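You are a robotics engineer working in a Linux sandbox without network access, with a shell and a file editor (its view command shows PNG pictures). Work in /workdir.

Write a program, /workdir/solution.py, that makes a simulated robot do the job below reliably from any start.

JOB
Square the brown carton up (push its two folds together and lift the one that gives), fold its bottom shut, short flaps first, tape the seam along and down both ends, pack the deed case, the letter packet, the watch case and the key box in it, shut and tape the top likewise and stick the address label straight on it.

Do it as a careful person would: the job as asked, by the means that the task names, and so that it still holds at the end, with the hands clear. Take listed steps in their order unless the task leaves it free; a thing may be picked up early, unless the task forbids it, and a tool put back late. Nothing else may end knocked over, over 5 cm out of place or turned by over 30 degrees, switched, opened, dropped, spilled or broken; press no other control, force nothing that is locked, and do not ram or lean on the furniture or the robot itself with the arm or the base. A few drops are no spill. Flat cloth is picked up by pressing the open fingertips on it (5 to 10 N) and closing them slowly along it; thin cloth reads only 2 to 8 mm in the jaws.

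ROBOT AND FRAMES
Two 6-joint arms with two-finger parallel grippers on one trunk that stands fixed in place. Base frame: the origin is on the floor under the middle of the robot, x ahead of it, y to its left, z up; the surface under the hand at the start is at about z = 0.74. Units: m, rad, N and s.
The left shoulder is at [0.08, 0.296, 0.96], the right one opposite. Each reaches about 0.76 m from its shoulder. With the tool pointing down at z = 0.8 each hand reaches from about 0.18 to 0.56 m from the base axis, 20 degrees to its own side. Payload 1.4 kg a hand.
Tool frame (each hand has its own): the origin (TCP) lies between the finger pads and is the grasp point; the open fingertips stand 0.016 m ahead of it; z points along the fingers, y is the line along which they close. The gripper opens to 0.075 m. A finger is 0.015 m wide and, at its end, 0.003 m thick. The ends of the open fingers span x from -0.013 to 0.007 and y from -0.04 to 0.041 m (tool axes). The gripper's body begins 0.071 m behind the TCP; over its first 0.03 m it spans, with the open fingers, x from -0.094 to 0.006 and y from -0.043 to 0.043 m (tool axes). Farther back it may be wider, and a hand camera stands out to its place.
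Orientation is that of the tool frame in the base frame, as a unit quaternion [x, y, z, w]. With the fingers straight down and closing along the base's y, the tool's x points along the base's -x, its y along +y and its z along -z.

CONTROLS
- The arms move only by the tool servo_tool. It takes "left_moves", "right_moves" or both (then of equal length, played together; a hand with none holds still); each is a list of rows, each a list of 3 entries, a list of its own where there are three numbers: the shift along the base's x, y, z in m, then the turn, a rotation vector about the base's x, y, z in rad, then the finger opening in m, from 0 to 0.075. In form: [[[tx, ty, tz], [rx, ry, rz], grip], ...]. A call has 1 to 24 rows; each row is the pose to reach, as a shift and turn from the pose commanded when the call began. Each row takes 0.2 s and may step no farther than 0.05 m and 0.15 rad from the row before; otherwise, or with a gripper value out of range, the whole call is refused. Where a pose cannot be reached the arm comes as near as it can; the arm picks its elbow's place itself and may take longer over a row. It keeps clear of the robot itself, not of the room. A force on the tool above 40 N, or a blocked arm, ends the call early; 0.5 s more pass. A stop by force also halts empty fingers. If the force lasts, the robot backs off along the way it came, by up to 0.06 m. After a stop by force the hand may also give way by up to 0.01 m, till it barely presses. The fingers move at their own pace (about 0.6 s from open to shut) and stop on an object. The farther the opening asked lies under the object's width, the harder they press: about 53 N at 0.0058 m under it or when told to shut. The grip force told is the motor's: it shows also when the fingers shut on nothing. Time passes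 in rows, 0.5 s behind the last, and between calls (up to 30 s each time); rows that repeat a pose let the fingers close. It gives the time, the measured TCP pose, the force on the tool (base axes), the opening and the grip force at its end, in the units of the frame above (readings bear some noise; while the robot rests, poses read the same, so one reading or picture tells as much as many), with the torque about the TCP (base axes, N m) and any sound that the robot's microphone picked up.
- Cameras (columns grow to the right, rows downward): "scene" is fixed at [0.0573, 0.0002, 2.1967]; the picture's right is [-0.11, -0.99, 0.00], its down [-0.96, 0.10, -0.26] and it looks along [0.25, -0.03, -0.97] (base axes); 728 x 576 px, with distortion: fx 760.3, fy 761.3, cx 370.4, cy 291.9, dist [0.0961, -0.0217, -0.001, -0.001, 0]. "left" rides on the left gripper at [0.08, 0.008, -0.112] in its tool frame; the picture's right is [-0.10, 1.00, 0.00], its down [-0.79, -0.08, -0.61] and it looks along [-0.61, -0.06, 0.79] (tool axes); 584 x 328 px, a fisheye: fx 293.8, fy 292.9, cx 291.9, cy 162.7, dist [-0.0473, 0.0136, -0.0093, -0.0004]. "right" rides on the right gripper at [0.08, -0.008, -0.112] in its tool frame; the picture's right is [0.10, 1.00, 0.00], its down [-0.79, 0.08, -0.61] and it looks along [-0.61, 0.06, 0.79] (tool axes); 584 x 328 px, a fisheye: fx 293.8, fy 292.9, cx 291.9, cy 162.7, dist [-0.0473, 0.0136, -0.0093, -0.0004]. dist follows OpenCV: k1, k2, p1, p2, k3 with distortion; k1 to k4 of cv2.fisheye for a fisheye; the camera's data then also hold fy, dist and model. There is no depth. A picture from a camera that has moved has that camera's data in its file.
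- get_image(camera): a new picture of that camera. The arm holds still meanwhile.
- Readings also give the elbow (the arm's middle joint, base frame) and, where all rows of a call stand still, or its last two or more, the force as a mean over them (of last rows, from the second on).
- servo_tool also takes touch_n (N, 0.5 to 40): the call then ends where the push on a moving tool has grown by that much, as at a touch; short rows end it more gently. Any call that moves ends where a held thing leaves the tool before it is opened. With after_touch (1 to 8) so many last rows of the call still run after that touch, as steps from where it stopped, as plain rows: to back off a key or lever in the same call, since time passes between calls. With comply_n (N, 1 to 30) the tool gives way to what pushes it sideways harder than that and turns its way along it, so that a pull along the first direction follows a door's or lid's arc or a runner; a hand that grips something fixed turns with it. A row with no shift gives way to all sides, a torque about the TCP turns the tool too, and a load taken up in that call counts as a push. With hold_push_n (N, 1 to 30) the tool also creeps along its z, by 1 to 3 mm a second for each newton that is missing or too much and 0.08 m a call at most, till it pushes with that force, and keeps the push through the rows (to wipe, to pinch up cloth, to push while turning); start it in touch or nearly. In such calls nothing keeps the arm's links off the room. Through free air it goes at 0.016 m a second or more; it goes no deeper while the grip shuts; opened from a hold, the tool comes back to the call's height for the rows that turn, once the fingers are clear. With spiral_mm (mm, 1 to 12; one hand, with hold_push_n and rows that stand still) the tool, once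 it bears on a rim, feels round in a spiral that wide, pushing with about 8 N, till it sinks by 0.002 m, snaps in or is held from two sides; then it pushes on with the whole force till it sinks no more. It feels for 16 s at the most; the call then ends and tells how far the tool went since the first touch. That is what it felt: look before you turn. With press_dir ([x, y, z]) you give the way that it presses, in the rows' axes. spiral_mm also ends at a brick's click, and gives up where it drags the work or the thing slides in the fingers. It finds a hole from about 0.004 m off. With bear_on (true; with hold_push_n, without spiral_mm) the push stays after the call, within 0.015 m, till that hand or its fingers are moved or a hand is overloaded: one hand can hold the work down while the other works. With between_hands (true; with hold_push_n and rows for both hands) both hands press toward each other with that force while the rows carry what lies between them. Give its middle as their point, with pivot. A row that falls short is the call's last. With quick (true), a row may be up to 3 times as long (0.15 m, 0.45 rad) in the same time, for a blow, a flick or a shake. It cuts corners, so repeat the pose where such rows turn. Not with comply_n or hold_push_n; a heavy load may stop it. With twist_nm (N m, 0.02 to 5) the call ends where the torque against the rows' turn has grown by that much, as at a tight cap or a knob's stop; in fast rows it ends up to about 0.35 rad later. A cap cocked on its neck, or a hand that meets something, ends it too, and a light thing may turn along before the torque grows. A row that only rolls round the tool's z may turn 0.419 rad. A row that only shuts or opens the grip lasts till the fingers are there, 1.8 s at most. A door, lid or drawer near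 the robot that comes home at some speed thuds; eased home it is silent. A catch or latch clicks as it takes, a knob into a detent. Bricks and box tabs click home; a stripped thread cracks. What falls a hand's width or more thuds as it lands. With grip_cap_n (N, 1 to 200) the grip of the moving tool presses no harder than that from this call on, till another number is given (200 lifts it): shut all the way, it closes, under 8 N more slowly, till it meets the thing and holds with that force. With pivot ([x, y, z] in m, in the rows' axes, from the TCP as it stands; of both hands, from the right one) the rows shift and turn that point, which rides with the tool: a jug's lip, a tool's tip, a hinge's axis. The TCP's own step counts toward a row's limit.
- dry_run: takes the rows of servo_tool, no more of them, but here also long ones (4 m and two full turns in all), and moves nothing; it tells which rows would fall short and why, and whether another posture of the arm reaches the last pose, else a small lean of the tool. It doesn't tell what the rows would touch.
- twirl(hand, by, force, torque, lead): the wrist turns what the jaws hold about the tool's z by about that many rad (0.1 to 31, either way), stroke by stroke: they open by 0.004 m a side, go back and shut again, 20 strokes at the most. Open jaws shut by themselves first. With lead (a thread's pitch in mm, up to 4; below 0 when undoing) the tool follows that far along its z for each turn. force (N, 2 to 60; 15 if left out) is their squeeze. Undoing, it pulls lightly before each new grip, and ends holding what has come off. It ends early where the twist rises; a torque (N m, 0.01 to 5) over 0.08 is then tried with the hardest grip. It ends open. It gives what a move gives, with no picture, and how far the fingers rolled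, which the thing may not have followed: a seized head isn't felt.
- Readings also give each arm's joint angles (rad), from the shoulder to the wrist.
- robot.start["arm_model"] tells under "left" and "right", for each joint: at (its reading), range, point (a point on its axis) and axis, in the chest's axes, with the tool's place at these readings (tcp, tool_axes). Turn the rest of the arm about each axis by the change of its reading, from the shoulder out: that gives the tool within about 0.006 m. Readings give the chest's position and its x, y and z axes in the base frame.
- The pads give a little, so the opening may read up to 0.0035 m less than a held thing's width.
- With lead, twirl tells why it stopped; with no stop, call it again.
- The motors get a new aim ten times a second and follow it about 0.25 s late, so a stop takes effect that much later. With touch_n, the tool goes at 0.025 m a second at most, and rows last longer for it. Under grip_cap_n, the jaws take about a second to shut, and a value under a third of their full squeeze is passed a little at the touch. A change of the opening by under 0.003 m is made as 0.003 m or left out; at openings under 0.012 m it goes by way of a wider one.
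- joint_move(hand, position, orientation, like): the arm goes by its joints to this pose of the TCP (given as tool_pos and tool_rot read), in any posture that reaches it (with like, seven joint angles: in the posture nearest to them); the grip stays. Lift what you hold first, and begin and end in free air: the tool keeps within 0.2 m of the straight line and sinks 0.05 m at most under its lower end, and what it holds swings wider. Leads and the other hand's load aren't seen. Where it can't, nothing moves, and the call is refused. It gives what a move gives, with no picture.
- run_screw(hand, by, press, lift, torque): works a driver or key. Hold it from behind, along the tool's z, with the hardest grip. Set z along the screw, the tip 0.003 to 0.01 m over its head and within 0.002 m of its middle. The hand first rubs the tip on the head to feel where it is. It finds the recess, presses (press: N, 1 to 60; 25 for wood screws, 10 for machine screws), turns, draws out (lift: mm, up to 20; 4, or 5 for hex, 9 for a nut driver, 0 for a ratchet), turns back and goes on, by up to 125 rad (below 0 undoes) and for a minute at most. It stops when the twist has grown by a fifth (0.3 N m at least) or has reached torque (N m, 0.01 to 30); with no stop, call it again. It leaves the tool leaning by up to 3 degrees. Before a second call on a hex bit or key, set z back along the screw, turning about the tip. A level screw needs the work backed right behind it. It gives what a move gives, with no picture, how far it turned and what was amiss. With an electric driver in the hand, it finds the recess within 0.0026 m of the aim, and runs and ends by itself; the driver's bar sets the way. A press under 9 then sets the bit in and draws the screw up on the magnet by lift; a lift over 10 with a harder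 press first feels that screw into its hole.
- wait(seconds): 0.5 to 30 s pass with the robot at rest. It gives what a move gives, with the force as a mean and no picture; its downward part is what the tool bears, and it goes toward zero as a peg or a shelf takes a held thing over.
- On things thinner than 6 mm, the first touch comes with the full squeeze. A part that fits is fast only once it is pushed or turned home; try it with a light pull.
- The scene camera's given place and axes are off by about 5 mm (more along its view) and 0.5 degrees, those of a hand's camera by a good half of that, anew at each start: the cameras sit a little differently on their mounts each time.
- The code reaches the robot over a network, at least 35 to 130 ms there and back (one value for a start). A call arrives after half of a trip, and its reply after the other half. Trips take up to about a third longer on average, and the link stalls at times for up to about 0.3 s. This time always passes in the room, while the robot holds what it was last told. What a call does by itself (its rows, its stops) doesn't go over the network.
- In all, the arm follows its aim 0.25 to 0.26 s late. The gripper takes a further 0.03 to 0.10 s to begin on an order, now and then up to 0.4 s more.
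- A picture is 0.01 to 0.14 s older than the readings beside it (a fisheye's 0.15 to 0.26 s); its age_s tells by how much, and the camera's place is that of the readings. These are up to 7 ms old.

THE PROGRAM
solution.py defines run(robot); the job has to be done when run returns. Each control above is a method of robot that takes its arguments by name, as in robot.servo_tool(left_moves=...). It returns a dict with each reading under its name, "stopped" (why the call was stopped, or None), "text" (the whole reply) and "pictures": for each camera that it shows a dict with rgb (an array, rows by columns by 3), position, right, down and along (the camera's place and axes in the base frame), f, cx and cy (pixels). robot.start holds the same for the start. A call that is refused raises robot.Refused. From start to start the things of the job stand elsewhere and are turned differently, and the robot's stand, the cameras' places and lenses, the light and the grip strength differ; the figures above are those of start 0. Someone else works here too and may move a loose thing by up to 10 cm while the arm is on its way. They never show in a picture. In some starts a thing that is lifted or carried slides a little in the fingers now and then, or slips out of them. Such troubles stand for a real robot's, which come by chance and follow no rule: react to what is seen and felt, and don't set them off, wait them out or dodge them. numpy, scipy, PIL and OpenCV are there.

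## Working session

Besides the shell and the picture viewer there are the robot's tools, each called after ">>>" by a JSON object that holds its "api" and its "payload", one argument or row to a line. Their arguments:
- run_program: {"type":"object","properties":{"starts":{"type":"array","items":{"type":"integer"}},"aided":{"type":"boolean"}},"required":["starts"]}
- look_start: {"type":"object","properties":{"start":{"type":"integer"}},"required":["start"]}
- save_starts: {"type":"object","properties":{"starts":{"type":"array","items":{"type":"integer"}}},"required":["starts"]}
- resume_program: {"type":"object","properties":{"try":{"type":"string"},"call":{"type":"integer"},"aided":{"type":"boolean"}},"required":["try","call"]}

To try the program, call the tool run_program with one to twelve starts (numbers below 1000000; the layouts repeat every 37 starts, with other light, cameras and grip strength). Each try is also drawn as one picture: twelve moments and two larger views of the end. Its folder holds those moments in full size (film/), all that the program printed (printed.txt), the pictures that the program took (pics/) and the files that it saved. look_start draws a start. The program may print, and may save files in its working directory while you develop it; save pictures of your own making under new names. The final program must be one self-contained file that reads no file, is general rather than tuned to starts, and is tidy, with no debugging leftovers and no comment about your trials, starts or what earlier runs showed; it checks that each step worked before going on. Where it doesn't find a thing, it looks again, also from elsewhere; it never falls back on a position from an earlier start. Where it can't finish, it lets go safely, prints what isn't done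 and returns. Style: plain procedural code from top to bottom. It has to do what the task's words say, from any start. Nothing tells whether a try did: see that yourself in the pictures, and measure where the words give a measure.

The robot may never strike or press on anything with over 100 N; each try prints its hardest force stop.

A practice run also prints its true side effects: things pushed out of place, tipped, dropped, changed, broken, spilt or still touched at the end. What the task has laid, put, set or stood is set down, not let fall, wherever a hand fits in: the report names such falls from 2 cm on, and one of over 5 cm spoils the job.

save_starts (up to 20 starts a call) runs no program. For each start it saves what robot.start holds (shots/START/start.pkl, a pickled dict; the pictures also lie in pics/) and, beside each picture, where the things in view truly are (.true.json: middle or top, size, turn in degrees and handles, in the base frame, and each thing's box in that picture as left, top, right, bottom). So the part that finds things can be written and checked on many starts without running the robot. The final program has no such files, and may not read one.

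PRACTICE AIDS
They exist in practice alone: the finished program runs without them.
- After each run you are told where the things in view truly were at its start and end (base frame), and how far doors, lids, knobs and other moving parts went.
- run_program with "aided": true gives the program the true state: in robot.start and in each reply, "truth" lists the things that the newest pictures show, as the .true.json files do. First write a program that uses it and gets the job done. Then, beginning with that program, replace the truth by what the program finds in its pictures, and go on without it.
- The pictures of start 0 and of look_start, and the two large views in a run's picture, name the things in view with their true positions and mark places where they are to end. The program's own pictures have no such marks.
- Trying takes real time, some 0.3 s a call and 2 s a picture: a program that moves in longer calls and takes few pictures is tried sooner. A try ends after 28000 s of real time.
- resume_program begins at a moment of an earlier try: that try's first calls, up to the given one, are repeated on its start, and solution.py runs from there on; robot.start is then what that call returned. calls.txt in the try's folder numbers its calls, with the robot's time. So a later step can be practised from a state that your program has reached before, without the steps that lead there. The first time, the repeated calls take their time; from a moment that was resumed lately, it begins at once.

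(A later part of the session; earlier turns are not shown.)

```bash
cd /workdir; cat dev/src/c_see.py dev/src/j_run.py
```

```text
# ---------------------------------------------------------------- pictures
# Colours are (log red/green, log blue/green, log green), each less the table top's.

COLOURS = {
    "table": lambda r, b, v: (np.hypot(r, b) < 0.08) & (v > -1.1),
    "card": lambda r, b, v: (r > 0.24) & (r < 0.62) & (b < -0.15) & (b > -0.52) & (b < 0.25 - r),
    "tape": lambda r, b, v: (r > 0.36) & (r < 0.95) & (b < -0.52),
    "red": lambda r, b, v: (r > 0.72) & (b < -0.06) & (b > -0.35),
    "wine": lambda r, b, v: (r > 0.6) & (b > -0.06) & (b < 0.11),
    "pink": lambda r, b, v: (r > 0.36) & (b > 0.06) & (b > 0.3 * r - 0.07) & (b < 0.7 * r) & (v > -0.6),
    "blue": lambda r, b, v: (b > 0.28) & (r < 0.25) & (r > -0.15) & (v < -0.2),
    "green": lambda r, b, v: (r < -0.04) & (b < -0.1) & (r + b < -0.2),
    "white": lambda r, b, v: (r > 0.13) & (r < 0.36) & (abs(b) < 0.14) & (v > 0.15),
    "dark": lambda r, b, v: (r > 0.1) & (r < 0.3) & (b > -0.05) & (b < 0.2) & (v < -0.25),
}


def pixel_rays(picture):
    """The direction of every pixel in the camera's axes."""
    rows, columns = np.indices(picture["rgb"].shape[:2])
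    x, y = (columns - picture["cx"]) / picture["f"], (rows - picture["cy"]) / picture["fy"]
    k = picture["dist"]
    if picture["model"] == "fisheye":
        angle = radius = np.hypot(x, y) + 1e-9
        for _ in range(10):
            angle = radius / np.polyval([*k[3::-1], 1], angle ** 2)
        return np.dstack([np.sin(angle) * x / radius, np.sin(angle) * y / radius, np.cos(angle)])
    a, b = x, y
    for _ in range(10):
        r2 = a * a + b * b
        scale = np.polyval([k[4], k[1], k[0], 1], r2)
        a, b = ((x - 2 * k[2] * a * b - k[3] * (r2 + 2 * a * a)) / scale,
                (y - k[2] * (r2 + 2 * b * b) - 2 * k[3] * a * b) / scale)
    return unit(np.dstack([a, b, np.ones_like(a)]))


def camera_pose(view, errors=None):
    """Where a picture was truly taken from, given the errors of the arm and of the camera's mount."""
    place, axes = view["given"]
    if view["camera"] == "scene":
        mount = STATE.get("scene mount", np.zeros(6)) if errors is None else errors
        return place + mount[:3], rot(mount[3:]) @ axes
    arm = ARM[view["camera"]]
    offset, shift, mount = (arm["offset"], arm["shift"], arm["mount"]) if errors is None else np.split(errors, [6, 9])
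    read, true = view["tool"], chain(view["camera"], view["joints"] + offset)
    return (true[0] + shift + true[1] @ (read[1].T @ (place - read[0]) + mount[:3]),
            true[1] @ rot(mount[3:]) @ read[1].T @ axes)


def on_level(view, rays, height):
    """Where rays meet a level plane; far away if they don't."""
    place, axes = camera_pose(view)
    rays = rays @ axes.T
    return place + rays * ((height - place[2]) / np.minimum(rays[..., 2:], -1e-3))


def view_of(camera, picture):
    if ("rays", camera) not in STATE:
        STATE["rays", camera] = pixel_rays(picture)
    view = {"camera": camera, "rays": STATE["rays", camera], "f": picture["f"],
            "given": (np.array(picture["position"], float),
                      np.column_stack([picture[name] for name in ("right", "down", "along")]))}
    if camera in HANDS:
        view.update(joints=read_joints(camera), tool=chain(camera, read_joints(camera))[:2])
    logs = np.log(cv2.GaussianBlur(picture["rgb"].astype(np.float32), (0, 0), 0.7) + 6)
    colour = np.dstack([logs[..., 0] - logs[..., 1], logs[..., 2] - logs[..., 1], logs[..., 1]])
    ground = on_level(view, view["rays"][::3, ::3], TABLE)
    sample = colour[::3, ::3][(abs(ground[..., 0] - 0.5) < 0.2) & (abs(ground[..., 1]) < 0.65)]
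    sample = sample[sample[:, 2] > 3.8]
    known = STATE["table"].get(camera)
    if known is None:
        known = np.median(sample[abs(sample[:, 0] - np.percentile(sample[:, 0], 10)) < 0.05], axis=0)
    sample = sample[np.hypot(*(sample[:, :2] - known[:2]).T) < 0.06]
    if len(sample) > 400:
        known = np.r_[np.median(sample[:, :2], axis=0), np.percentile(sample[:, 2], 65)]
    STATE["table"][camera] = known
    view["colour"] = colour - known.astype(np.float32)
    return view


def look(camera):
    return view_of(camera, STATE["robot"].get_image(camera=camera)["pictures"][camera])


def mask_of(view, *names):
    return np.any([COLOURS[name](*view["colour"].transpose(2, 0, 1)) for name in names], axis=0)


def grown(mask, pixels):
    kernel = cv2.getStructuringElement(cv2.MORPH_ELLIPSE, (2 * abs(pixels) + 1,) * 2)
    return (cv2.dilate if pixels > 0 else cv2.erode)(mask.astype(np.uint8), kernel) > 0


def through(view, middle, axes, half):
    """Which rays pass through a rectangle."""
    place, turn = camera_pose(view)
    eye, rays = (place - middle) @ axes, view["rays"] @ (turn.T @ axes)
    length = -eye[2] / (rays[..., 2:] + 1e-9)
    return (abs(eye[:2] + rays[..., :2] * length) < half).all(-1) & (length[..., 0] > 0)


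def share_of(view, colour, *rectangle):
    """How much of the bare or covered card in a rectangle has a colour."""
    inside = through(view, *rectangle)
    return mask_of(view, colour)[inside].sum() / max(mask_of(view, colour, "card")[inside].sum(), 0.3 * inside.sum(), 1)


def within_table(points):
    """How far points lie inside the table's edges."""
    low, high = STATE["table edges"]
    return np.minimum(points[..., :2] - low, high - points[..., :2]).min(-1)


def blobs(view, mask, height, join=2, overhang=0.01):
    """The patches of a mask that lie over the table, largest first: (area, points at that height, mask)."""
    ground = on_level(view, view["rays"], height)
    mask = mask & (within_table(ground) > -overhang)
    area = abs(np.cross(np.gradient(ground, axis=0), np.gradient(ground, axis=1))[..., 2])
    count, labels = cv2.connectedComponents(grown(mask, join).astype(np.uint8))
    areas = np.bincount(labels[mask], area[mask], count)
    patches = [(areas[i], mask & (labels == i)) for i in np.argsort(-areas)[:6] if i and areas[i] > 5e-5]
    return [(size, ground[patch], patch) for size, patch in patches]


def outline(view, inside, outside=None, level=0.13, measure=None):
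    """Rays along the border between two masks, placed between the pixels by the colour's change."""
    outside = mask_of(view, "table") if outside is None else outside
    measure = (np.hypot(view["colour"][..., 0], view["colour"][..., 1]) if measure is None else measure) - level
    border = grown(inside, 3) & grown(outside, 3)
    found = []
    for down, right in ((1, 0), (0, 1)):
        height, width = border.shape[0] - down, border.shape[1] - right
        a, b = measure[:height, :width], measure[down:, right:]
        at = border[:height, :width] & border[down:, right:] & (a * b < 0)
        share = (a[at] / (a[at] - b[at]))[:, None]
        found.append(view["rays"][:height, :width][at] * (1 - share) + view["rays"][down:, right:][at] * share)
    found = unit(np.vstack(found))
    return found[::len(found) // 500 + 1]


def rim_edges(rays, corners):
    """For each ray, the two corners (in camera axes) of the nearest edge of a convex body's outline."""
    first, second = np.nonzero(~np.eye(len(corners), dtype=bool))
    normals = unit(np.cross(corners[first], corners[second]) + 1e-15)
    rim = np.flatnonzero((normals @ corners.T).max(1) < 1e-9)
    nearest = rim[(rays @ normals[rim].T).argmax(1)]
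    return first[nearest], second[nearest]


def fit_outlines(outlines, model, start, spread, tolerances=(16, 8, 4, 2, 1.2, 1.2)):
    """Adjusts numbers till convex bodies match outlines (view, rays). model(numbers) gives for each outline
    the camera's pose and the body's corners. Returns the numbers, each outline's misses in pixels
    and how unsure each number is."""
    def seen(numbers):
        return [(corners - pose[0]) @ pose[1] for pose, corners in model(numbers)]

    def misses(numbers, edges):
        return [view["f"] * (rays * unit(np.cross(corners[i], corners[j]))).sum(1)
                for (view, rays), corners, (i, j) in zip(outlines, seen(numbers), edges)]

    numbers, spread = np.array(start, float), np.asarray(spread, float)
    for tolerance in np.repeat(tolerances, 2):
        edges = [rim_edges(rays, corners) for (_, rays), corners in zip(outlines, seen(numbers))]
        miss = np.concatenate(misses(numbers, edges))
        slopes = np.column_stack([(np.concatenate(misses(numbers + 1e-5 * e, edges)) - miss) * 1e5
                                  for e in np.eye(len(numbers))])
        weighted = slopes.T * (0.1 / (tolerance ** 2 + miss ** 2) / (1 + (miss / tolerance / 2) ** 2))
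        doubt = np.linalg.inv(weighted @ slopes + np.diag(spread ** -2))
        numbers = numbers - doubt @ (weighted @ miss + (numbers - start) / spread ** 2)
    edges = [rim_edges(rays, corners) for (_, rays), corners in zip(outlines, seen(numbers))]
    return numbers, misses(numbers, edges), np.sqrt(doubt.diagonal())


def placed(corners, spot):
    """A body's corners when it stands on the table at a spot (x, y, turn)."""
    return corners @ yawed(spot[2]).T + [spot[0], spot[1], TABLE]


def fit_on_table(outlines, bodies, starts, spread=(0.05, 0.05, 0.6)):
    """The best spot of a thing, one body an outline, and the share of the outlines that it explains."""
    cameras = [camera_pose(view) for view, _ in outlines]
    fits = [fit_outlines(outlines, lambda spot: [(c, placed(b, spot)) for c, b in zip(cameras, bodies)], start, spread)
            for start in starts]
    return max(((spot, (abs(np.concatenate(miss)) < 1.5).mean()) for spot, miss, _ in fits), key=lambda fit: fit[1])


def viewing_pose(hand, eyes, target, twist=0.0, raised=0.2):
    """A free pose with the hand's camera at one of the eyes and the target clear of the fingers, or None."""
    s = SIDE[hand]
    mount = axes_from([-0.61, -0.06 * s, 0.79], np.array([-0.1 * s, 1, 0]))
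    beside = balls_now(other_hand(hand))
    for eye in np.array(eyes, float):
        choices = []
        for roll in np.arange(0, 2 * np.pi, 0.15):
            axes = axes_from(target - eye, unit([0.3, 0.5, 0.1])) @ yawed(roll) @ rot([-raised, 0, 0]) @ mount.T
            pose = (eye - axes @ [0.08, 0.008 * s, -0.112], axes)
            if reach_margin(hand, pose) > 0.12:
                choices.append((abs(joints_for(hand, pose)[5] - twist), roll, pose))
        for _, _, pose in sorted(choices):
            if gaps(hand, pose, beside, opening=OPEN).min() > 0.025:
                return pose
    return None


def look_from(hand, eyes, target, **options):
    pose = viewing_pose(hand, eyes, np.asarray(target, float), **options)
    if pose is None:
        return None
    travel({hand: pose})
    pause()
    return look(hand)


# ---------------------------------------------------------------- the job

def area(spot, x, y):
    """A low box on the table, between two x and two y about a spot."""
    return box_round(np.array([x, y, (0, 0.06)]).T, spot)


def plan_work():
    """Chooses where the carton is opened and where it is to stand, and the room that is kept free for that."""
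    start, edge = spot_of("carton"), STATE["table edges"][0, 0]
    STATE["turning x"] = min([0.455] + [0.25 + box_gap(np.array([[0.4, 0, TABLE]]), 0, thing["boxes"][0])
                                        for name, thing in THINGS.items() if name == "poster"])
    for y in np.arange(np.clip(start[1], 0, 0.08), -0.11, -0.01):
        flat = np.array([np.clip(start[0], 0.42, STATE["turning x"] - 0.005), y, 0])
        balls = arm_balls("left", folds_held(flat, 0, np.pi / 2)["left"], 0), (placed(FLAT, flat), 0.02)
        if min(box_gap(*some, box) for some in balls for box in THINGS["feeder"]["boxes"]) > 0.025:
            break
    for x, y in ((0.405, 0), (0.395, -0.015), (0.385, -0.03)):
        work = np.array([np.clip(edge + 0.09, x, 0.43 + y), y, 0])
        if min(box_gap(placed(tube(0.1), work), 0, box) for box in THINGS["feeder"]["boxes"]) > 0.04:
            break
    kept = [box_round(FLAT, spot) for spot in np.linspace(start, flat, 4)[1:]]
    kept += [area(flat, (-0.12, 0.1), (-0.39, 0.17)), area(work, (-0.14, 0.19), (-0.2, 0.2))]
    STATE.update({"opening spot": flat, "work spot": work, "kept free": kept})


def gun_stand(movable):
    """Where the gun is best laid, turned so that it can be taken in the grip for taping, if some goods can be moved."""
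    _, grip = carrying_choice(spot_of("gun"))
    loose = ["gun", "carton", *movable]

    def score(spot):
        free = min(within_table(placed(ROLL.mean(0), spot)) - 0.025, within_table(placed(ROLLER, spot)) + 0.01,
                   clearance("gun", spot, STATE["kept free"] + boxes_but("gun", *movable)) + 0.01)
        if free < 0:
            return free - 1
        free = min(0.022, free, gun_room(spot, grip, loose), gun_room(spot, gun_grip(*TAPING_GRIP), loose))
        inside = min(0.15, within_table(placed(ROLL.mean(0), spot)))
        inside += min(0, within_sight(placed(GUN_BALLS[:, :3], spot)))
        return free + 0.3 * inside - 0.012 * any(in_guns_way(name, spot) for name in movable)

    spots = itertools.product(np.arange(0.25, 0.56, 0.025), np.arange(-0.36, -0.7, -0.025), np.arange(0.4, 1.9, 0.15))
    return max(np.array(list(spots)), key=score)


def gun_areas(spot):
    """The room that the lying gun and the hand on it need."""
    return [area(spot, (-0.02, 0.155), (-0.065, 0.065)), area(spot, (-0.155, 0), (-0.06, 0.03))]


def in_guns_way(name, spot):
    return clearance(name, spot_of(name), gun_areas(spot)) < 0.012


def make_room():
    """Moves the gun, and those goods that are in the way or would be behind the carton, to the sides."""
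    plan_work()
    stand = STATE["gun's stand"] = gun_stand(GOODS)
    waiting = [name for name in GOODS if clearance(name, spot_of(name), STATE["kept free"] + gun_areas(stand)) < 0.012
               or behind_carton(spot_of(name))]
    for name in waiting * 2:
        if name in waiting and persist(put_aside, name):
            waiting.remove(name)
    if any(in_guns_way(name, stand) for name in waiting):
        STATE["gun's stand"] = gun_stand([])
    persist(move_gun, STATE["gun's stand"], tries=6)
    for name in waiting:
        persist(put_aside, name, -0.005)


def return_gun():
    """Puts the gun back where it lay at first; the carton is slid aside if it stands in the way."""
    home, start, body = STATE["gun's home"], spot_of("carton"), tube(BOTH_ENDS_SHUT)
    centres, radii = balls_of("gun", home)

    def score(spot):
        feeder = min(box_gap(placed(body * [1, t, 0.3], spot), 0, box) for t in (0.5, 1) for box in THINGS["feeder"]["boxes"])
        return min(0.03, box_gap(centres, radii, box_round(body, spot)) - 0.025, feeder) - 0.02 * apart(spot, start)

    spots = [start] + [np.array([x, y, start[2]]) for x in (STATE["work spot"][0], max(0.36, STATE["table edges"][0, 0] + 0.09))
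                       for y in np.arange(start[1], 0.24, 0.02)]
    persist(turn_to, max(spots, key=score), BOTH_ENDS_SHUT)
    persist(move_gun, home, tries=6)


def look_round():
    persist(survey)
    persist(calibrate, tries=3)
    persist(survey)


def give_up():
    """Sets down what the hands hold and takes them out of the way, as far as that can be done."""
    for step in (lambda: withdraw(HANDS), lay_goods_down, lay_gun_down, park):
        try:
            step()
        except (Trouble, STATE["robot"].Refused) as trouble:
            print("While letting go: %s." % trouble)


def run(robot):
    begin(robot)
    steps = [("find the things", look_round),
             ("make room", make_room),
             ("square the carton up", lambda: persist(square_up, tries=6)),
             ("fold the bottom shut", lambda: shut(ONE_END_SHUT)),
             ("tape the bottom", lambda: tape_seam(ONE_END_SHUT)),
             ("turn the carton over", turn_over),
             ("pack the goods", pack),
             ("fold the top shut", shut_top),
             ("tape the top", lambda: tape_seam(BOTH_ENDS_SHUT)),
             ("stick the label on", stick_label),
             ("put the tape gun back", return_gun)]
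    for done, (_, step) in enumerate(steps):
        try:
            step()
        except (Trouble, robot.Refused) as trouble:
            give_up()
            print("Stopped because %s. Not done: %s." % (trouble, ", ".join(name for name, _ in steps[done:])))
            return
    print("The carton is packed, taped and labelled.")
```

```bash
cd /workdir; cat dev/src/d_things.py
```

```text
# ---------------------------------------------------------------- the things on the table

def both_ends(points):
    return np.array([(s * x, y, z) for s in (-1, 1) for x, y, z in points])


def lying(angle):
    """The corners of the carton that lies on its front wall, its end walls risen by an angle.
    x runs along the tube from that wall's middle, y toward the left fold."""
    over, up, card = 0.16 * np.cos(angle), 0.16 * np.sin(angle), 0.004 * np.sin(angle)
    return both_ends([(0.13, 0.118 + card, 0.0003), (0.13, 0.118 + card, 0.0069), (0.13, 0.12 + card - over, 0.0071 + up),
                      (0.13, -0.117 - card - over, 0.0071 + up), (0.13, -0.117 - card - over, 0.0005 + up),
                      (0.13, -0.12 - card, 0.0003)])


# The flat carton's flaps differ in length, so each side also has a finer shape of its own.
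FLAT = lying(0.035)
FLAT_LEFT = both_ends([(0.1306, 0.1184, 0.0003), (0.1306, 0.1184, 0.0033), (0.1264, 0.1184, 0.0069),
                       (0.1306, -0.3, 0.0003), (0.1306, -0.3, 0.0033), (0.1264, -0.3, 0.0222)])
FLAT_RIGHT = both_ends([(0.1306, -0.2772, 0.0127), (0.1306, -0.2772, 0.0095), (0.1264, -0.2772, 0.0061),
                        (0.1306, 0.2, 0.0127), (0.1306, 0.2, 0.0095), (0.1264, 0.2, -0.0114)])
GOODS = {"deed case": ((0.16, 0.036, 0.036), "wine"), "letter packet": ((0.112, 0.054, 0.024), "pink"),
         "watch case": ((0.075, 0.052, 0.032), "blue"), "key box": ((0.07, 0.045, 0.026), "green")}
FEEDER = np.array([0.12, 0.118, 0.075])


def standing(size):
    return box_corners(np.array(size) / 2) + [0, 0, size[2] / 2]


LABEL = np.array([0.114, 0.076])
ROLL = np.array([(0.033 + 0.055 * np.cos(a), 0.007 + 0.055 * np.sin(a), z) for a in np.arange(20) * np.pi / 10 for z in (0.008, 0.057)])
HANDLE = standing([0.128, 0.022, 0.03]) + [-0.088, -0.017, 0.014]
# How the tape gun can rest: its roll about the handle, the rise of its nose, and the height of the handle's root.
LIES = {"flat": (0, 0, 0.029), "upturned": (np.pi, 0.08, 0.022),
        "on its back": (-np.pi / 2, 0.3, 0.054), "on its belly": (np.pi / 2, 0.11, 0.023)}


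def box_round(body, spot):
    return placed((body.max(0) + body.min(0)) / 2, spot), yawed(spot[2]), np.ptp(body, axis=0) / 2


def note(name, spot, *bodies):
    """Remembers where a thing stands, and the boxes round its bodies that the arms keep off."""
    THINGS[name] = {"spot": np.array(spot, float), "body": bodies[0], "boxes": [box_round(body, spot) for body in bodies]}


def spot_of(name):
    return THINGS[name]["spot"].copy()


def rectangle_round(points):
    """Middle, direction of the long side, length and width of the least rectangle round points."""
    (x, y), (a, b), degrees = cv2.minAreaRect((points[:, :2] * 1000).astype(np.float32))
    return np.array([x / 1000, y / 1000, wrap(np.radians(degrees + (a < b) * 90), np.pi)]), max(a, b) / 1000, min(a, b) / 1000


def flat_outline(view):
    patches = blobs(view, grown(mask_of(view, "card"), -1), TABLE + 0.01, join=4)
    if not patches or patches[0][0] < 0.01:
        return None, np.zeros((0, 3))
    return patches[0][1], outline(view, grown(patches[0][2], 1), level=0.2)


def find_lying_carton(view):
    """Notes the carton that is not yet squared, and tells by what angle its end walls have risen."""
    points, rays = flat_outline(view)
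    if len(rays) < 80:
        raise Trouble("the carton is not to be found")
    (x, y, turn), _, _ = rectangle_round(points)
    starts = [[*(yawed(t) @ [0, 0.08, 0] + [x, y, 0])[:2], t] for t in (wrap(turn + np.pi / 2, np.pi), 0.0)]
    fits = {angle: fit_on_table([(view, rays)], [lying(angle)], starts) for angle in (0.035, 0.2, 0.35, 0.5, 0.65)}
    angle = max(fits, key=lambda angle: fits[angle][1] + 0.1 * (angle < 0.1))
    if fits[angle][1] < 0.45:
        raise Trouble("the carton is not to be made out")
    note("carton", fits[angle][0], lying(angle))
    return angle


def tube(height, angle=np.pi / 2):
    """The corners of the upright carton whose end walls stand at an angle to its long walls."""
    return standing([0.166, 0.246, height]) @ [[np.sin(angle), -np.cos(angle), 0], Y, Z]


def near(view, rays, point, radius):
    """Which rays pass within a radius of a point."""
    place, axes = camera_pose(view)
    way = (point - place) @ axes
    return (np.linalg.norm(np.cross(rays, way), axis=-1) < radius) & (rays @ way > 0)


def find_carton(body, cameras=("scene",), views=(), angles=()):
    """Fits the squared carton to new pictures and notes it. With angles, body is a function of the
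    walls' angle, and the one that fits is returned."""
    spot, shape = THINGS["carton"]["spot"], body if angles else lambda angle: body
    middle = placed(shape(np.pi / 2).mean(0), spot)
    outlines, starts = [], [spot]
    for view in [*views, *map(look, cameras)]:
        card = grown(grown(mask_of(view, "card"), -2), 2) & near(view, view["rays"], middle, 0.29)
        rays = outline(view, card, level=0.2)
        if len(rays) > 30:
            outlines.append((view, rays))
            if view["camera"] == "scene":
                starts.append(spot + (np.median(on_level(view, view["rays"][card], middle[2]), axis=0) - middle))
    if not outlines:
        return None
    poses = [camera_pose(view) for view, _ in outlines]
    fits = [fit_outlines(outlines, lambda n: [(pose, placed(shape(n[3]), n)) for pose in poses], [*start, angle],
                         [0.02, 0.02, 0.2, 0.2]) for start in starts for angle in angles or [np.pi / 2]]
    shares = [(abs(np.concatenate(fit[1])) < 2).mean() for fit in fits]
    numbers, _, doubt = fits[np.round(shares, 1).argmax()]
    STATE["fit"] = max(shares), doubt, [len(rays) for _, rays in outlines]
    if max(shares) < 0.5 or (doubt[:3] > [0.003, 0.003, 0.03]).any():
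        return None
    note("carton", numbers[:3], shape(numbers[3]))
    return numbers[3]


def locate_carton(body, angles=(), free=HANDS):
    """Finds the squared carton; if need be with the free hands out of the way, or through their cameras."""
    found = find_carton(body, angles=angles)
    if found is None:
        park(free)
        found = find_carton(body, angles=angles)
    if found is None:
        middle = placed(0.08 * Z, THINGS["carton"]["spot"])
        views = [look_from(hand, [(x, 0.3 * SIDE[hand], 1.1) for x in (0.3, 0.25, 0.35)], middle) for hand in free]
        found = find_carton(body, views=[view for view in views if view], angles=angles)
    if found is None:
        raise Trouble("the carton is not to be seen as it should stand")
    return found


def expect_carton():
    """Makes sure that the carton has not been moved while the hands came to it."""
    before = THINGS["carton"]
    find_carton(before["body"])
    if apart(spot_of("carton"), before["spot"]) > 0.018:
        raise Trouble("the carton has been moved")
    THINGS["carton"] = before


def top_of(height):
    """The middle and the axes of the upright carton at a height."""
    spot = THINGS["carton"]["spot"]
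    return placed(height * Z, spot), yawed(wrap(spot[2], np.pi))


def good_outline(view, name):
    """The outline of one of the goods in a view, with guesses at its spot, since an end may be out of sight."""
    size, colour = GOODS[name]
    own = mask_of(view, colour)
    for _, points, patch in blobs(view, own & grown(grown(own, -1), 3), TABLE + size[2], join=3 if view["camera"] == "scene" else 6):
        spot, length, width = rectangle_round(points)
        if 0.55 * size[0] < length < size[0] + 0.07 and 0.6 * size[2] < width < size[1] + 0.06:
            if colour == "pink":
                patch = ~grown(mask_of(view, "table"), 2) & near(view, view["rays"], points.mean(0), 0.065)
            unseen = (size[0] - length) / 2 * yawed(spot[2]) @ X
            guesses = [spot + turn * Z for turn in (0, 0.8, 1.57, -0.8)] + [spot + unseen, spot - unseen]
            return (view, outline(view, grown(patch, 1), level=0.1 if colour == "pink" else 0.14)), guesses
    return None


def find_good(name, views):
    """Notes one of the goods that lies flat or, after a fall, on its side or end."""
    found = [seen for seen in (good_outline(view, name) for view in views) if seen and len(seen[0][1]) > 30]
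    if not found:
        return False
    starts, fits = found[0][1], []
    for order in ([0, 1, 2], [0, 2, 1], [1, 2, 0]):
        body = standing(np.array(GOODS[name][0])[order])
        spot, share = fit_on_table([seen for seen, _ in found], [body] * len(found), starts, (0.02, 0.02, 0.6))
        fits.append((share - 0.2 * (np.ptp(body[:, 2]) != size_of(name)[2]), spot, body))
    share, spot, body = max(fits, key=lambda fit: fit[0])
    STATE["fit"] = share
    if share < (0.42 if name == "letter packet" else 0.6):
        return False
    note(name, spot, body)
    STATE["size", name] = np.ptp(body, axis=0)
    return True


def size_of(name):
    """Length, width and height of one of the goods as it was last seen to rest."""
    return STATE.get(("size", name), GOODS[name][0])


def as_it_lies(points, lie=None):
    """Points of the gun when it rests in a given way, or else as it was last seen to."""
    roll, rise, height = LIES[lie or STATE["gun's lie"]]
    return (points - [-0.05, -0.017, 0.029]) @ (rot(-rise * Y) @ rot(roll * X)).T + [-0.05, -0.017, height]


def note_gun(spot):
    note("gun", spot, *map(as_it_lies, (ROLL, HANDLE, standing([0.07, 0.05, 0.058]) + [0.12, -0.037, 0])))


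def gun_outlines(view):
    """The outlines of the tape gun's roll and handle in a view, with the middles of its hub and its handle, and
    whether most of the hub is hidden, as it is unless the gun lies flat."""
    red, tape = grown(mask_of(view, "red"), -1), mask_of(view, "tape")
    hubs = [blob for blob in blobs(view, red, TABLE + 0.055, join=1) if tape[grown(blob[2], 7) & ~grown(blob[2], 4)].mean() > 0.25]
    hidden = all(area < 0.0016 for area, _, _ in hubs)
    for _, points, _ in hubs + hidden * blobs(view, grown(tape, -1), TABLE + 0.08):
        hub = points.mean(0)
        beside = near(view, view["rays"], hub, 0.21) & ~near(view, view["rays"], hub, 0.04)
        for _, grip, patch in blobs(view, red & beside, TABLE + 0.045, join=3, overhang=0.2):
            if 0.08 < np.linalg.norm(hub - grip.mean(0)) < 0.17:
                roll = grown(tape, -1) & near(view, view["rays"], hub - 0.022 * Z, 0.07)
                redness, blueness, light = cv2.split(view["colour"])
                behind = (redness < 0.45) & (blueness > -0.25) & (light > -0.7)
                return [(view, outline(view, grown(roll, 1), behind, 0.38, -blueness)),
                        (view, outline(view, grown(patch, 1), behind, 0.58, redness))], hub, grip.mean(0), hidden
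    return None


def find_gun(views):
    found = [seen for seen in map(gun_outlines, views) if seen and min(len(rays) for _, rays in seen[0]) > 15]
    if not found:
        return False
    outlines, (_, hub, grip, hidden), fits = [one for seen in found for one in seen[0]], found[0], []
    view = outlines[0][0]
    bare = view["rays"][mask_of(view, "table") & near(view, view["rays"], hub, 0.12)]
    for lie in LIES if hidden else {"flat", STATE["gun's lie"]}:
        bodies = [as_it_lies(body, lie) for body in (ROLL, HANDLE)]
        starts = []
        for aside in (0, -0.02, 0.02)[:1 + 2 * hidden]:
            middle = bodies[0].mean(0) + aside * Y
            turn = np.arctan2(*(hub - grip)[1::-1]) - np.arctan2(*(middle - bodies[1].mean(0))[1::-1])
            starts.append(np.r_[(hub - yawed(turn) @ middle)[:2], turn])
        spot, share = fit_on_table(outlines, bodies * len(found), starts, (0.02, 0.02, 0.2))
        covered = np.mean([near(view, bare, point, 0.002).any() for point in placed(0.85 * bodies[0] + 0.15 * bodies[0].mean(0), spot)])
        fits.append((share - hidden * covered - 0.05 * (lie != STATE["gun's lie"]), lie, spot))
    share, lie, spot = max(fits)
    STATE["fit"] = share
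    if share < (0.45 if hidden else 0.4):
        return False
    STATE["gun's lie"] = lie
    note_gun(spot)
    return True


def label_outline(view):
    pale = (view["colour"][..., 2] > 0.15) & (view["colour"][..., 0] > 0.1) & (abs(view["colour"][..., 1]) < 0.17)
    dark, thin = mask_of(view, "dark"), 7 if view["camera"] in HANDS else 1
    broad = grown(grown(grown(pale, 3), -3 - thin), thin + 1)
    for _, points, patch in blobs(view, pale & broad & grown(grown(pale, -1), 2), TABLE + FEEDER[2], join=2):
        spot, length, width = rectangle_round(points)
        whole = cv2.fillConvexPoly(np.zeros(patch.shape, np.uint8), cv2.convexHull(cv2.findNonZero(patch.astype(np.uint8))), 1) > 0
        if abs(length - 0.114) < 0.02 and abs(width - 0.076) < 0.015 and dark[grown(whole, 5) & ~grown(whole, 2)].mean() > 0.25:
            light = np.where(grown(whole, -1), 9, np.exp(view["colour"][..., 2]))
            level = (np.percentile(np.exp(view["colour"][patch, 2]), 75) + np.where(grown(dark, 3), np.median(light[dark]), 1)) / 2
            return (view, outline(view, whole, ~whole, level, np.minimum(light, 2 * level))), spot
    return None


def find_label(views):
    body = standing([*LABEL, 0.0002]) + FEEDER * Z
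    for seen, spot in filter(None, map(label_outline, views)):
        camera, spread = camera_pose(seen[0]), (0.02, 0.02, 0.2, 0.015 if seen[0]["camera"] in HANDS else 0.001)
        spot, (miss,), _ = fit_outlines([seen], lambda spot: [(camera, placed(body + spot[3] * Z, spot))], [*spot, 0], spread)
        STATE["fit"] = (abs(miss) < 1.5).mean()
        if (abs(miss) < 1.5).mean() > 0.6:
            note("feeder", spot[:3], standing(FEEDER) + 0.026 * X, body)
            return True
    return False


def find(name, views):
    return find_good(name, views) if name in GOODS else {"gun": find_gun, "feeder": find_label}[name](views)


def locate(name, free=HANDS):
    """Looks for a thing from above, then with the free hands out of the way, then through their cameras."""
    if STATE.pop("seen from close", None) == name:
        return
    if find(name, [look("scene")]):
        if not any(hidden_by(hand, ARM[hand]["aim"], placed(THINGS[name]["body"], spot_of(name))) for hand in free):
            return
    park(free)
    if find(name, [look("scene")]):
        return
    places = [(x, y * SIDE[hand]) for hand in free for x, y in ((0.3, 0.5), (0.45, 0.55), (0.65, 0.4), (0.65, 0.15), (0.35, 0.25))]
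    if name in THINGS:
        places = [placed(-0.05 * X * (name == "gun"), spot_of(name))[:2]] + sorted(places, key=lambda place: -place[1] * spot_of(name)[1])
    for x, y in places:
        hand, target = HANDS[int(y < 0)], np.array([x, y, TABLE])
        view = hand in free and look_from(hand, [(out, y, 1.07) for out in (0.8 * x, 0.4, 0.33)], target, raised=0.05)
        if view and find(name, [view]):
            return
    raise Trouble("the %s is not to be found" % name)


def expect(hand, name):
    """Has a close look at a thing, notes it anew and makes sure that it has not been moved.
    What cannot be made out from here has to be found from above at the same spot once more."""
    pause()
    before, lie = spot_of(name), STATE["gun's lie"]
    close = find(name, [look(hand)])
    if not close and not find(name, [look("scene")]) and apart(STATE.pop("missed at", 0), before) > 0.01:
        STATE["missed at"] = before
        raise Trouble("the %s is gone" % name)
    spot = THINGS[name]["spot"]
    spot[2] = before[2] + wrap(spot[2] - before[2], 2 * np.pi if name == "gun" else np.pi)
    if apart(spot, before) > 0.025 or lie != STATE["gun's lie"]:
        STATE["seen from close"] = close and name
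        raise Trouble("the %s has been moved" % name)


def find_table(view):
    ground = on_level(view, view["rays"][grown(mask_of(view, "table"), -3)], TABLE)
    STATE["table edges"] = np.percentile(ground[within_table(ground) > 0, :2], [0.2, 99.8], axis=0) + [[-0.008], [0.008]]
    corners = view["rays"][[0, 0, -1, -1], [0, -1, -1, 0]] @ camera_pose(view)[1].T
    STATE["scene's sides"] = unit(np.cross(corners, np.roll(corners, -1, axis=0)))


def within_sight(points):
    """How far some points stay inside what the scene camera takes in."""
    return ((points - STATE["scene eye"]) @ STATE["scene's sides"].T).min()


def find_poster(view):
    """Notes the board with the instructions, which leans back from its foot."""
    behind = on_level(view, view["rays"], TABLE)[..., 0] > 0.5
    for area, points, _ in blobs(view, grown(mask_of(view, "white"), -1) & behind, TABLE, join=1)[:1]:
        if area > 0.03:
            ys = np.linspace(*np.percentile(points[:, 1], [0.5, 99.5]), 40)
            xs = np.array([points[abs(points[:, 1] - y) < 0.006, 0].min(initial=2) for y in ys])
            slope, x = siegelslopes(xs, ys)
            y = np.percentile(ys[abs(xs - x - slope * ys) < 0.008], [0, 100]).mean()
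            foot = np.array([x + slope * y, y, -np.arctan(slope)])
            axes = yawed(foot[2]) @ rot(0.6 * Y)
            board = placed(0 * Z, foot) + axes @ [0.025, 0, 0.15], axes, np.array([0.03, 0.23, 0.17])
            THINGS["poster"] = {"spot": foot, "boxes": [board]}


def mount_by_fingers(views):
    """How far a hand's camera sits off its given place, by where the open fingertips show in all its views."""
    corners = np.array([[0.0048, -0.0387, 0.016], [0.0048, 0.0387, 0.016]])
    light = np.max([view["colour"][..., 2] for view in views], axis=0)
    tool, (place, axes) = views[0]["tool"], views[0]["given"]
    eye, rays = (place - tool[0]) @ tool[1], views[0]["rays"] @ (axes.T @ tool[1])
    points, seen = eye + rays * (TIP[2] - eye[2]) / np.maximum(rays[..., 2:], 0.01), []
    for corner in corners:
        window = (abs(points - corner) < 0.018).all(-1)
        finger = points[window & (light < np.percentile(light[window], 60) - 0.3)]
        if len(finger) < 20:
            raise Trouble("the fingers do not show")
        seen.append(finger[finger[:, 0] > finger[:, 0].max() - 0.0012].mean(0))
    return corners.mean(0) - eye - (np.mean(seen, axis=0) - eye) * np.ptp(corners[:, 1]) / (seen[1] - seen[0])[1]


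def calibrate():
    """Learns the errors of the joints' readings and of the cameras' mounts from views of the flat carton."""
    set_opening(HANDS, OPEN)
    park()
    find_lying_carton(look("scene"))
    views = []
    for hand in HANDS:
        s = SIDE[hand]
        for eye, twist in (((0.3, 0.3, 1.05), 0), ((0.45, 0.25, 1.0), 1.2), ((0.5, 0.08, 1.0), 1.5), ((0.36, 0.02, 1.0), 0),
                           ((0.24, 0.05, 0.98), -1.3), ((0.3, 0.2, 1.12), -1.3), ((0.22, 0.25, 0.98), 0)):
            middle = placed(np.array([0, -0.08, 0]), THINGS["carton"]["spot"])
            eye = np.array(eye) * [1, s, 1]
            views.append(look_from(hand, [eye, eye + 0.04 * Z, eye + [-0.04, 0.04 * s, 0.04]], middle, twist=twist * s))
        park([hand])
    views.append(look("scene"))
    outlines = [(view, flat_outline(view)[1]) for view in views if view]
    outlines = [(view, rays) for view, rays in outlines if len(rays) > 50]
    bodies = [FLAT] * len(outlines)
    parts = {"scene": slice(3, 9), "left": slice(9, 24), "right": slice(24, 39)}
    arm_spread = [0.014, 0.009, 0.009, 0.03, 0.028, 0.028] + [0.008, 0.004, 0.002] + [0.0007] * 3 + [0.004] * 3
    spread = [0.05, 0.05, 0.1] + [0.005] * 3 + [0.007] * 3 + arm_spread * 2
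    start = np.r_[THINGS["carton"]["spot"], np.zeros(36)]
    for hand in HANDS:
        own = [view for view in views if view and view["camera"] == hand]
        if len(own) < 5:
            raise Trouble("there is no room to view the carton")
        start[parts[hand]][9:12] = mount_by_fingers(own)

    def model(numbers):
        return [(camera_pose(view, numbers[parts[view["camera"]]]), placed(body, numbers))
                for (view, _), body in zip(outlines, bodies)]

    numbers = fit_outlines(outlines, model, start, spread)[0]
    sides = []
    for view, rays in outlines:
        place, axes = camera_pose(view, numbers[parts[view["camera"]]])
        ways = rays @ axes.T
        ground = place + ways * (TABLE + 0.006 - place[2]) / np.minimum(ways[:, 2:], -1e-3)
        x, y, _ = ((ground - placed(np.zeros(3), numbers)) @ yawed(numbers[2])).T
        sides += [((view, rays[side & (abs(x) > 0.06)]), body) for side, body in ((y > -0.03, FLAT_LEFT), (y < -0.13, FLAT_RIGHT))]
    outlines, bodies = zip(*[side for side in sides if len(side[0][1]) > 5])
    numbers, misses, _ = fit_outlines(outlines, model, start, spread)
    good = [view["camera"] for (view, _), miss in zip(outlines, misses) if np.median(abs(miss)) < 2]
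    if min(good.count(hand) for hand in HANDS) < 8:
        raise Trouble("the views of the carton do not agree")
    STATE["scene mount"] = numbers[parts["scene"]]
    for hand in HANDS:
        ARM[hand].update(zip(("offset", "shift", "mount"), np.split(numbers[parts[hand]], [6, 9])))
        ARM[hand]["aim"] = true_pose(hand)
    note("carton", numbers[:3], FLAT)


def survey():
    park()
    view = look("scene")
    find_table(view)
    find_poster(view)
    find_lying_carton(view)
    for name in [name for name in (*GOODS, "gun", "feeder") if not find(name, [view])]:
        locate(name)
```

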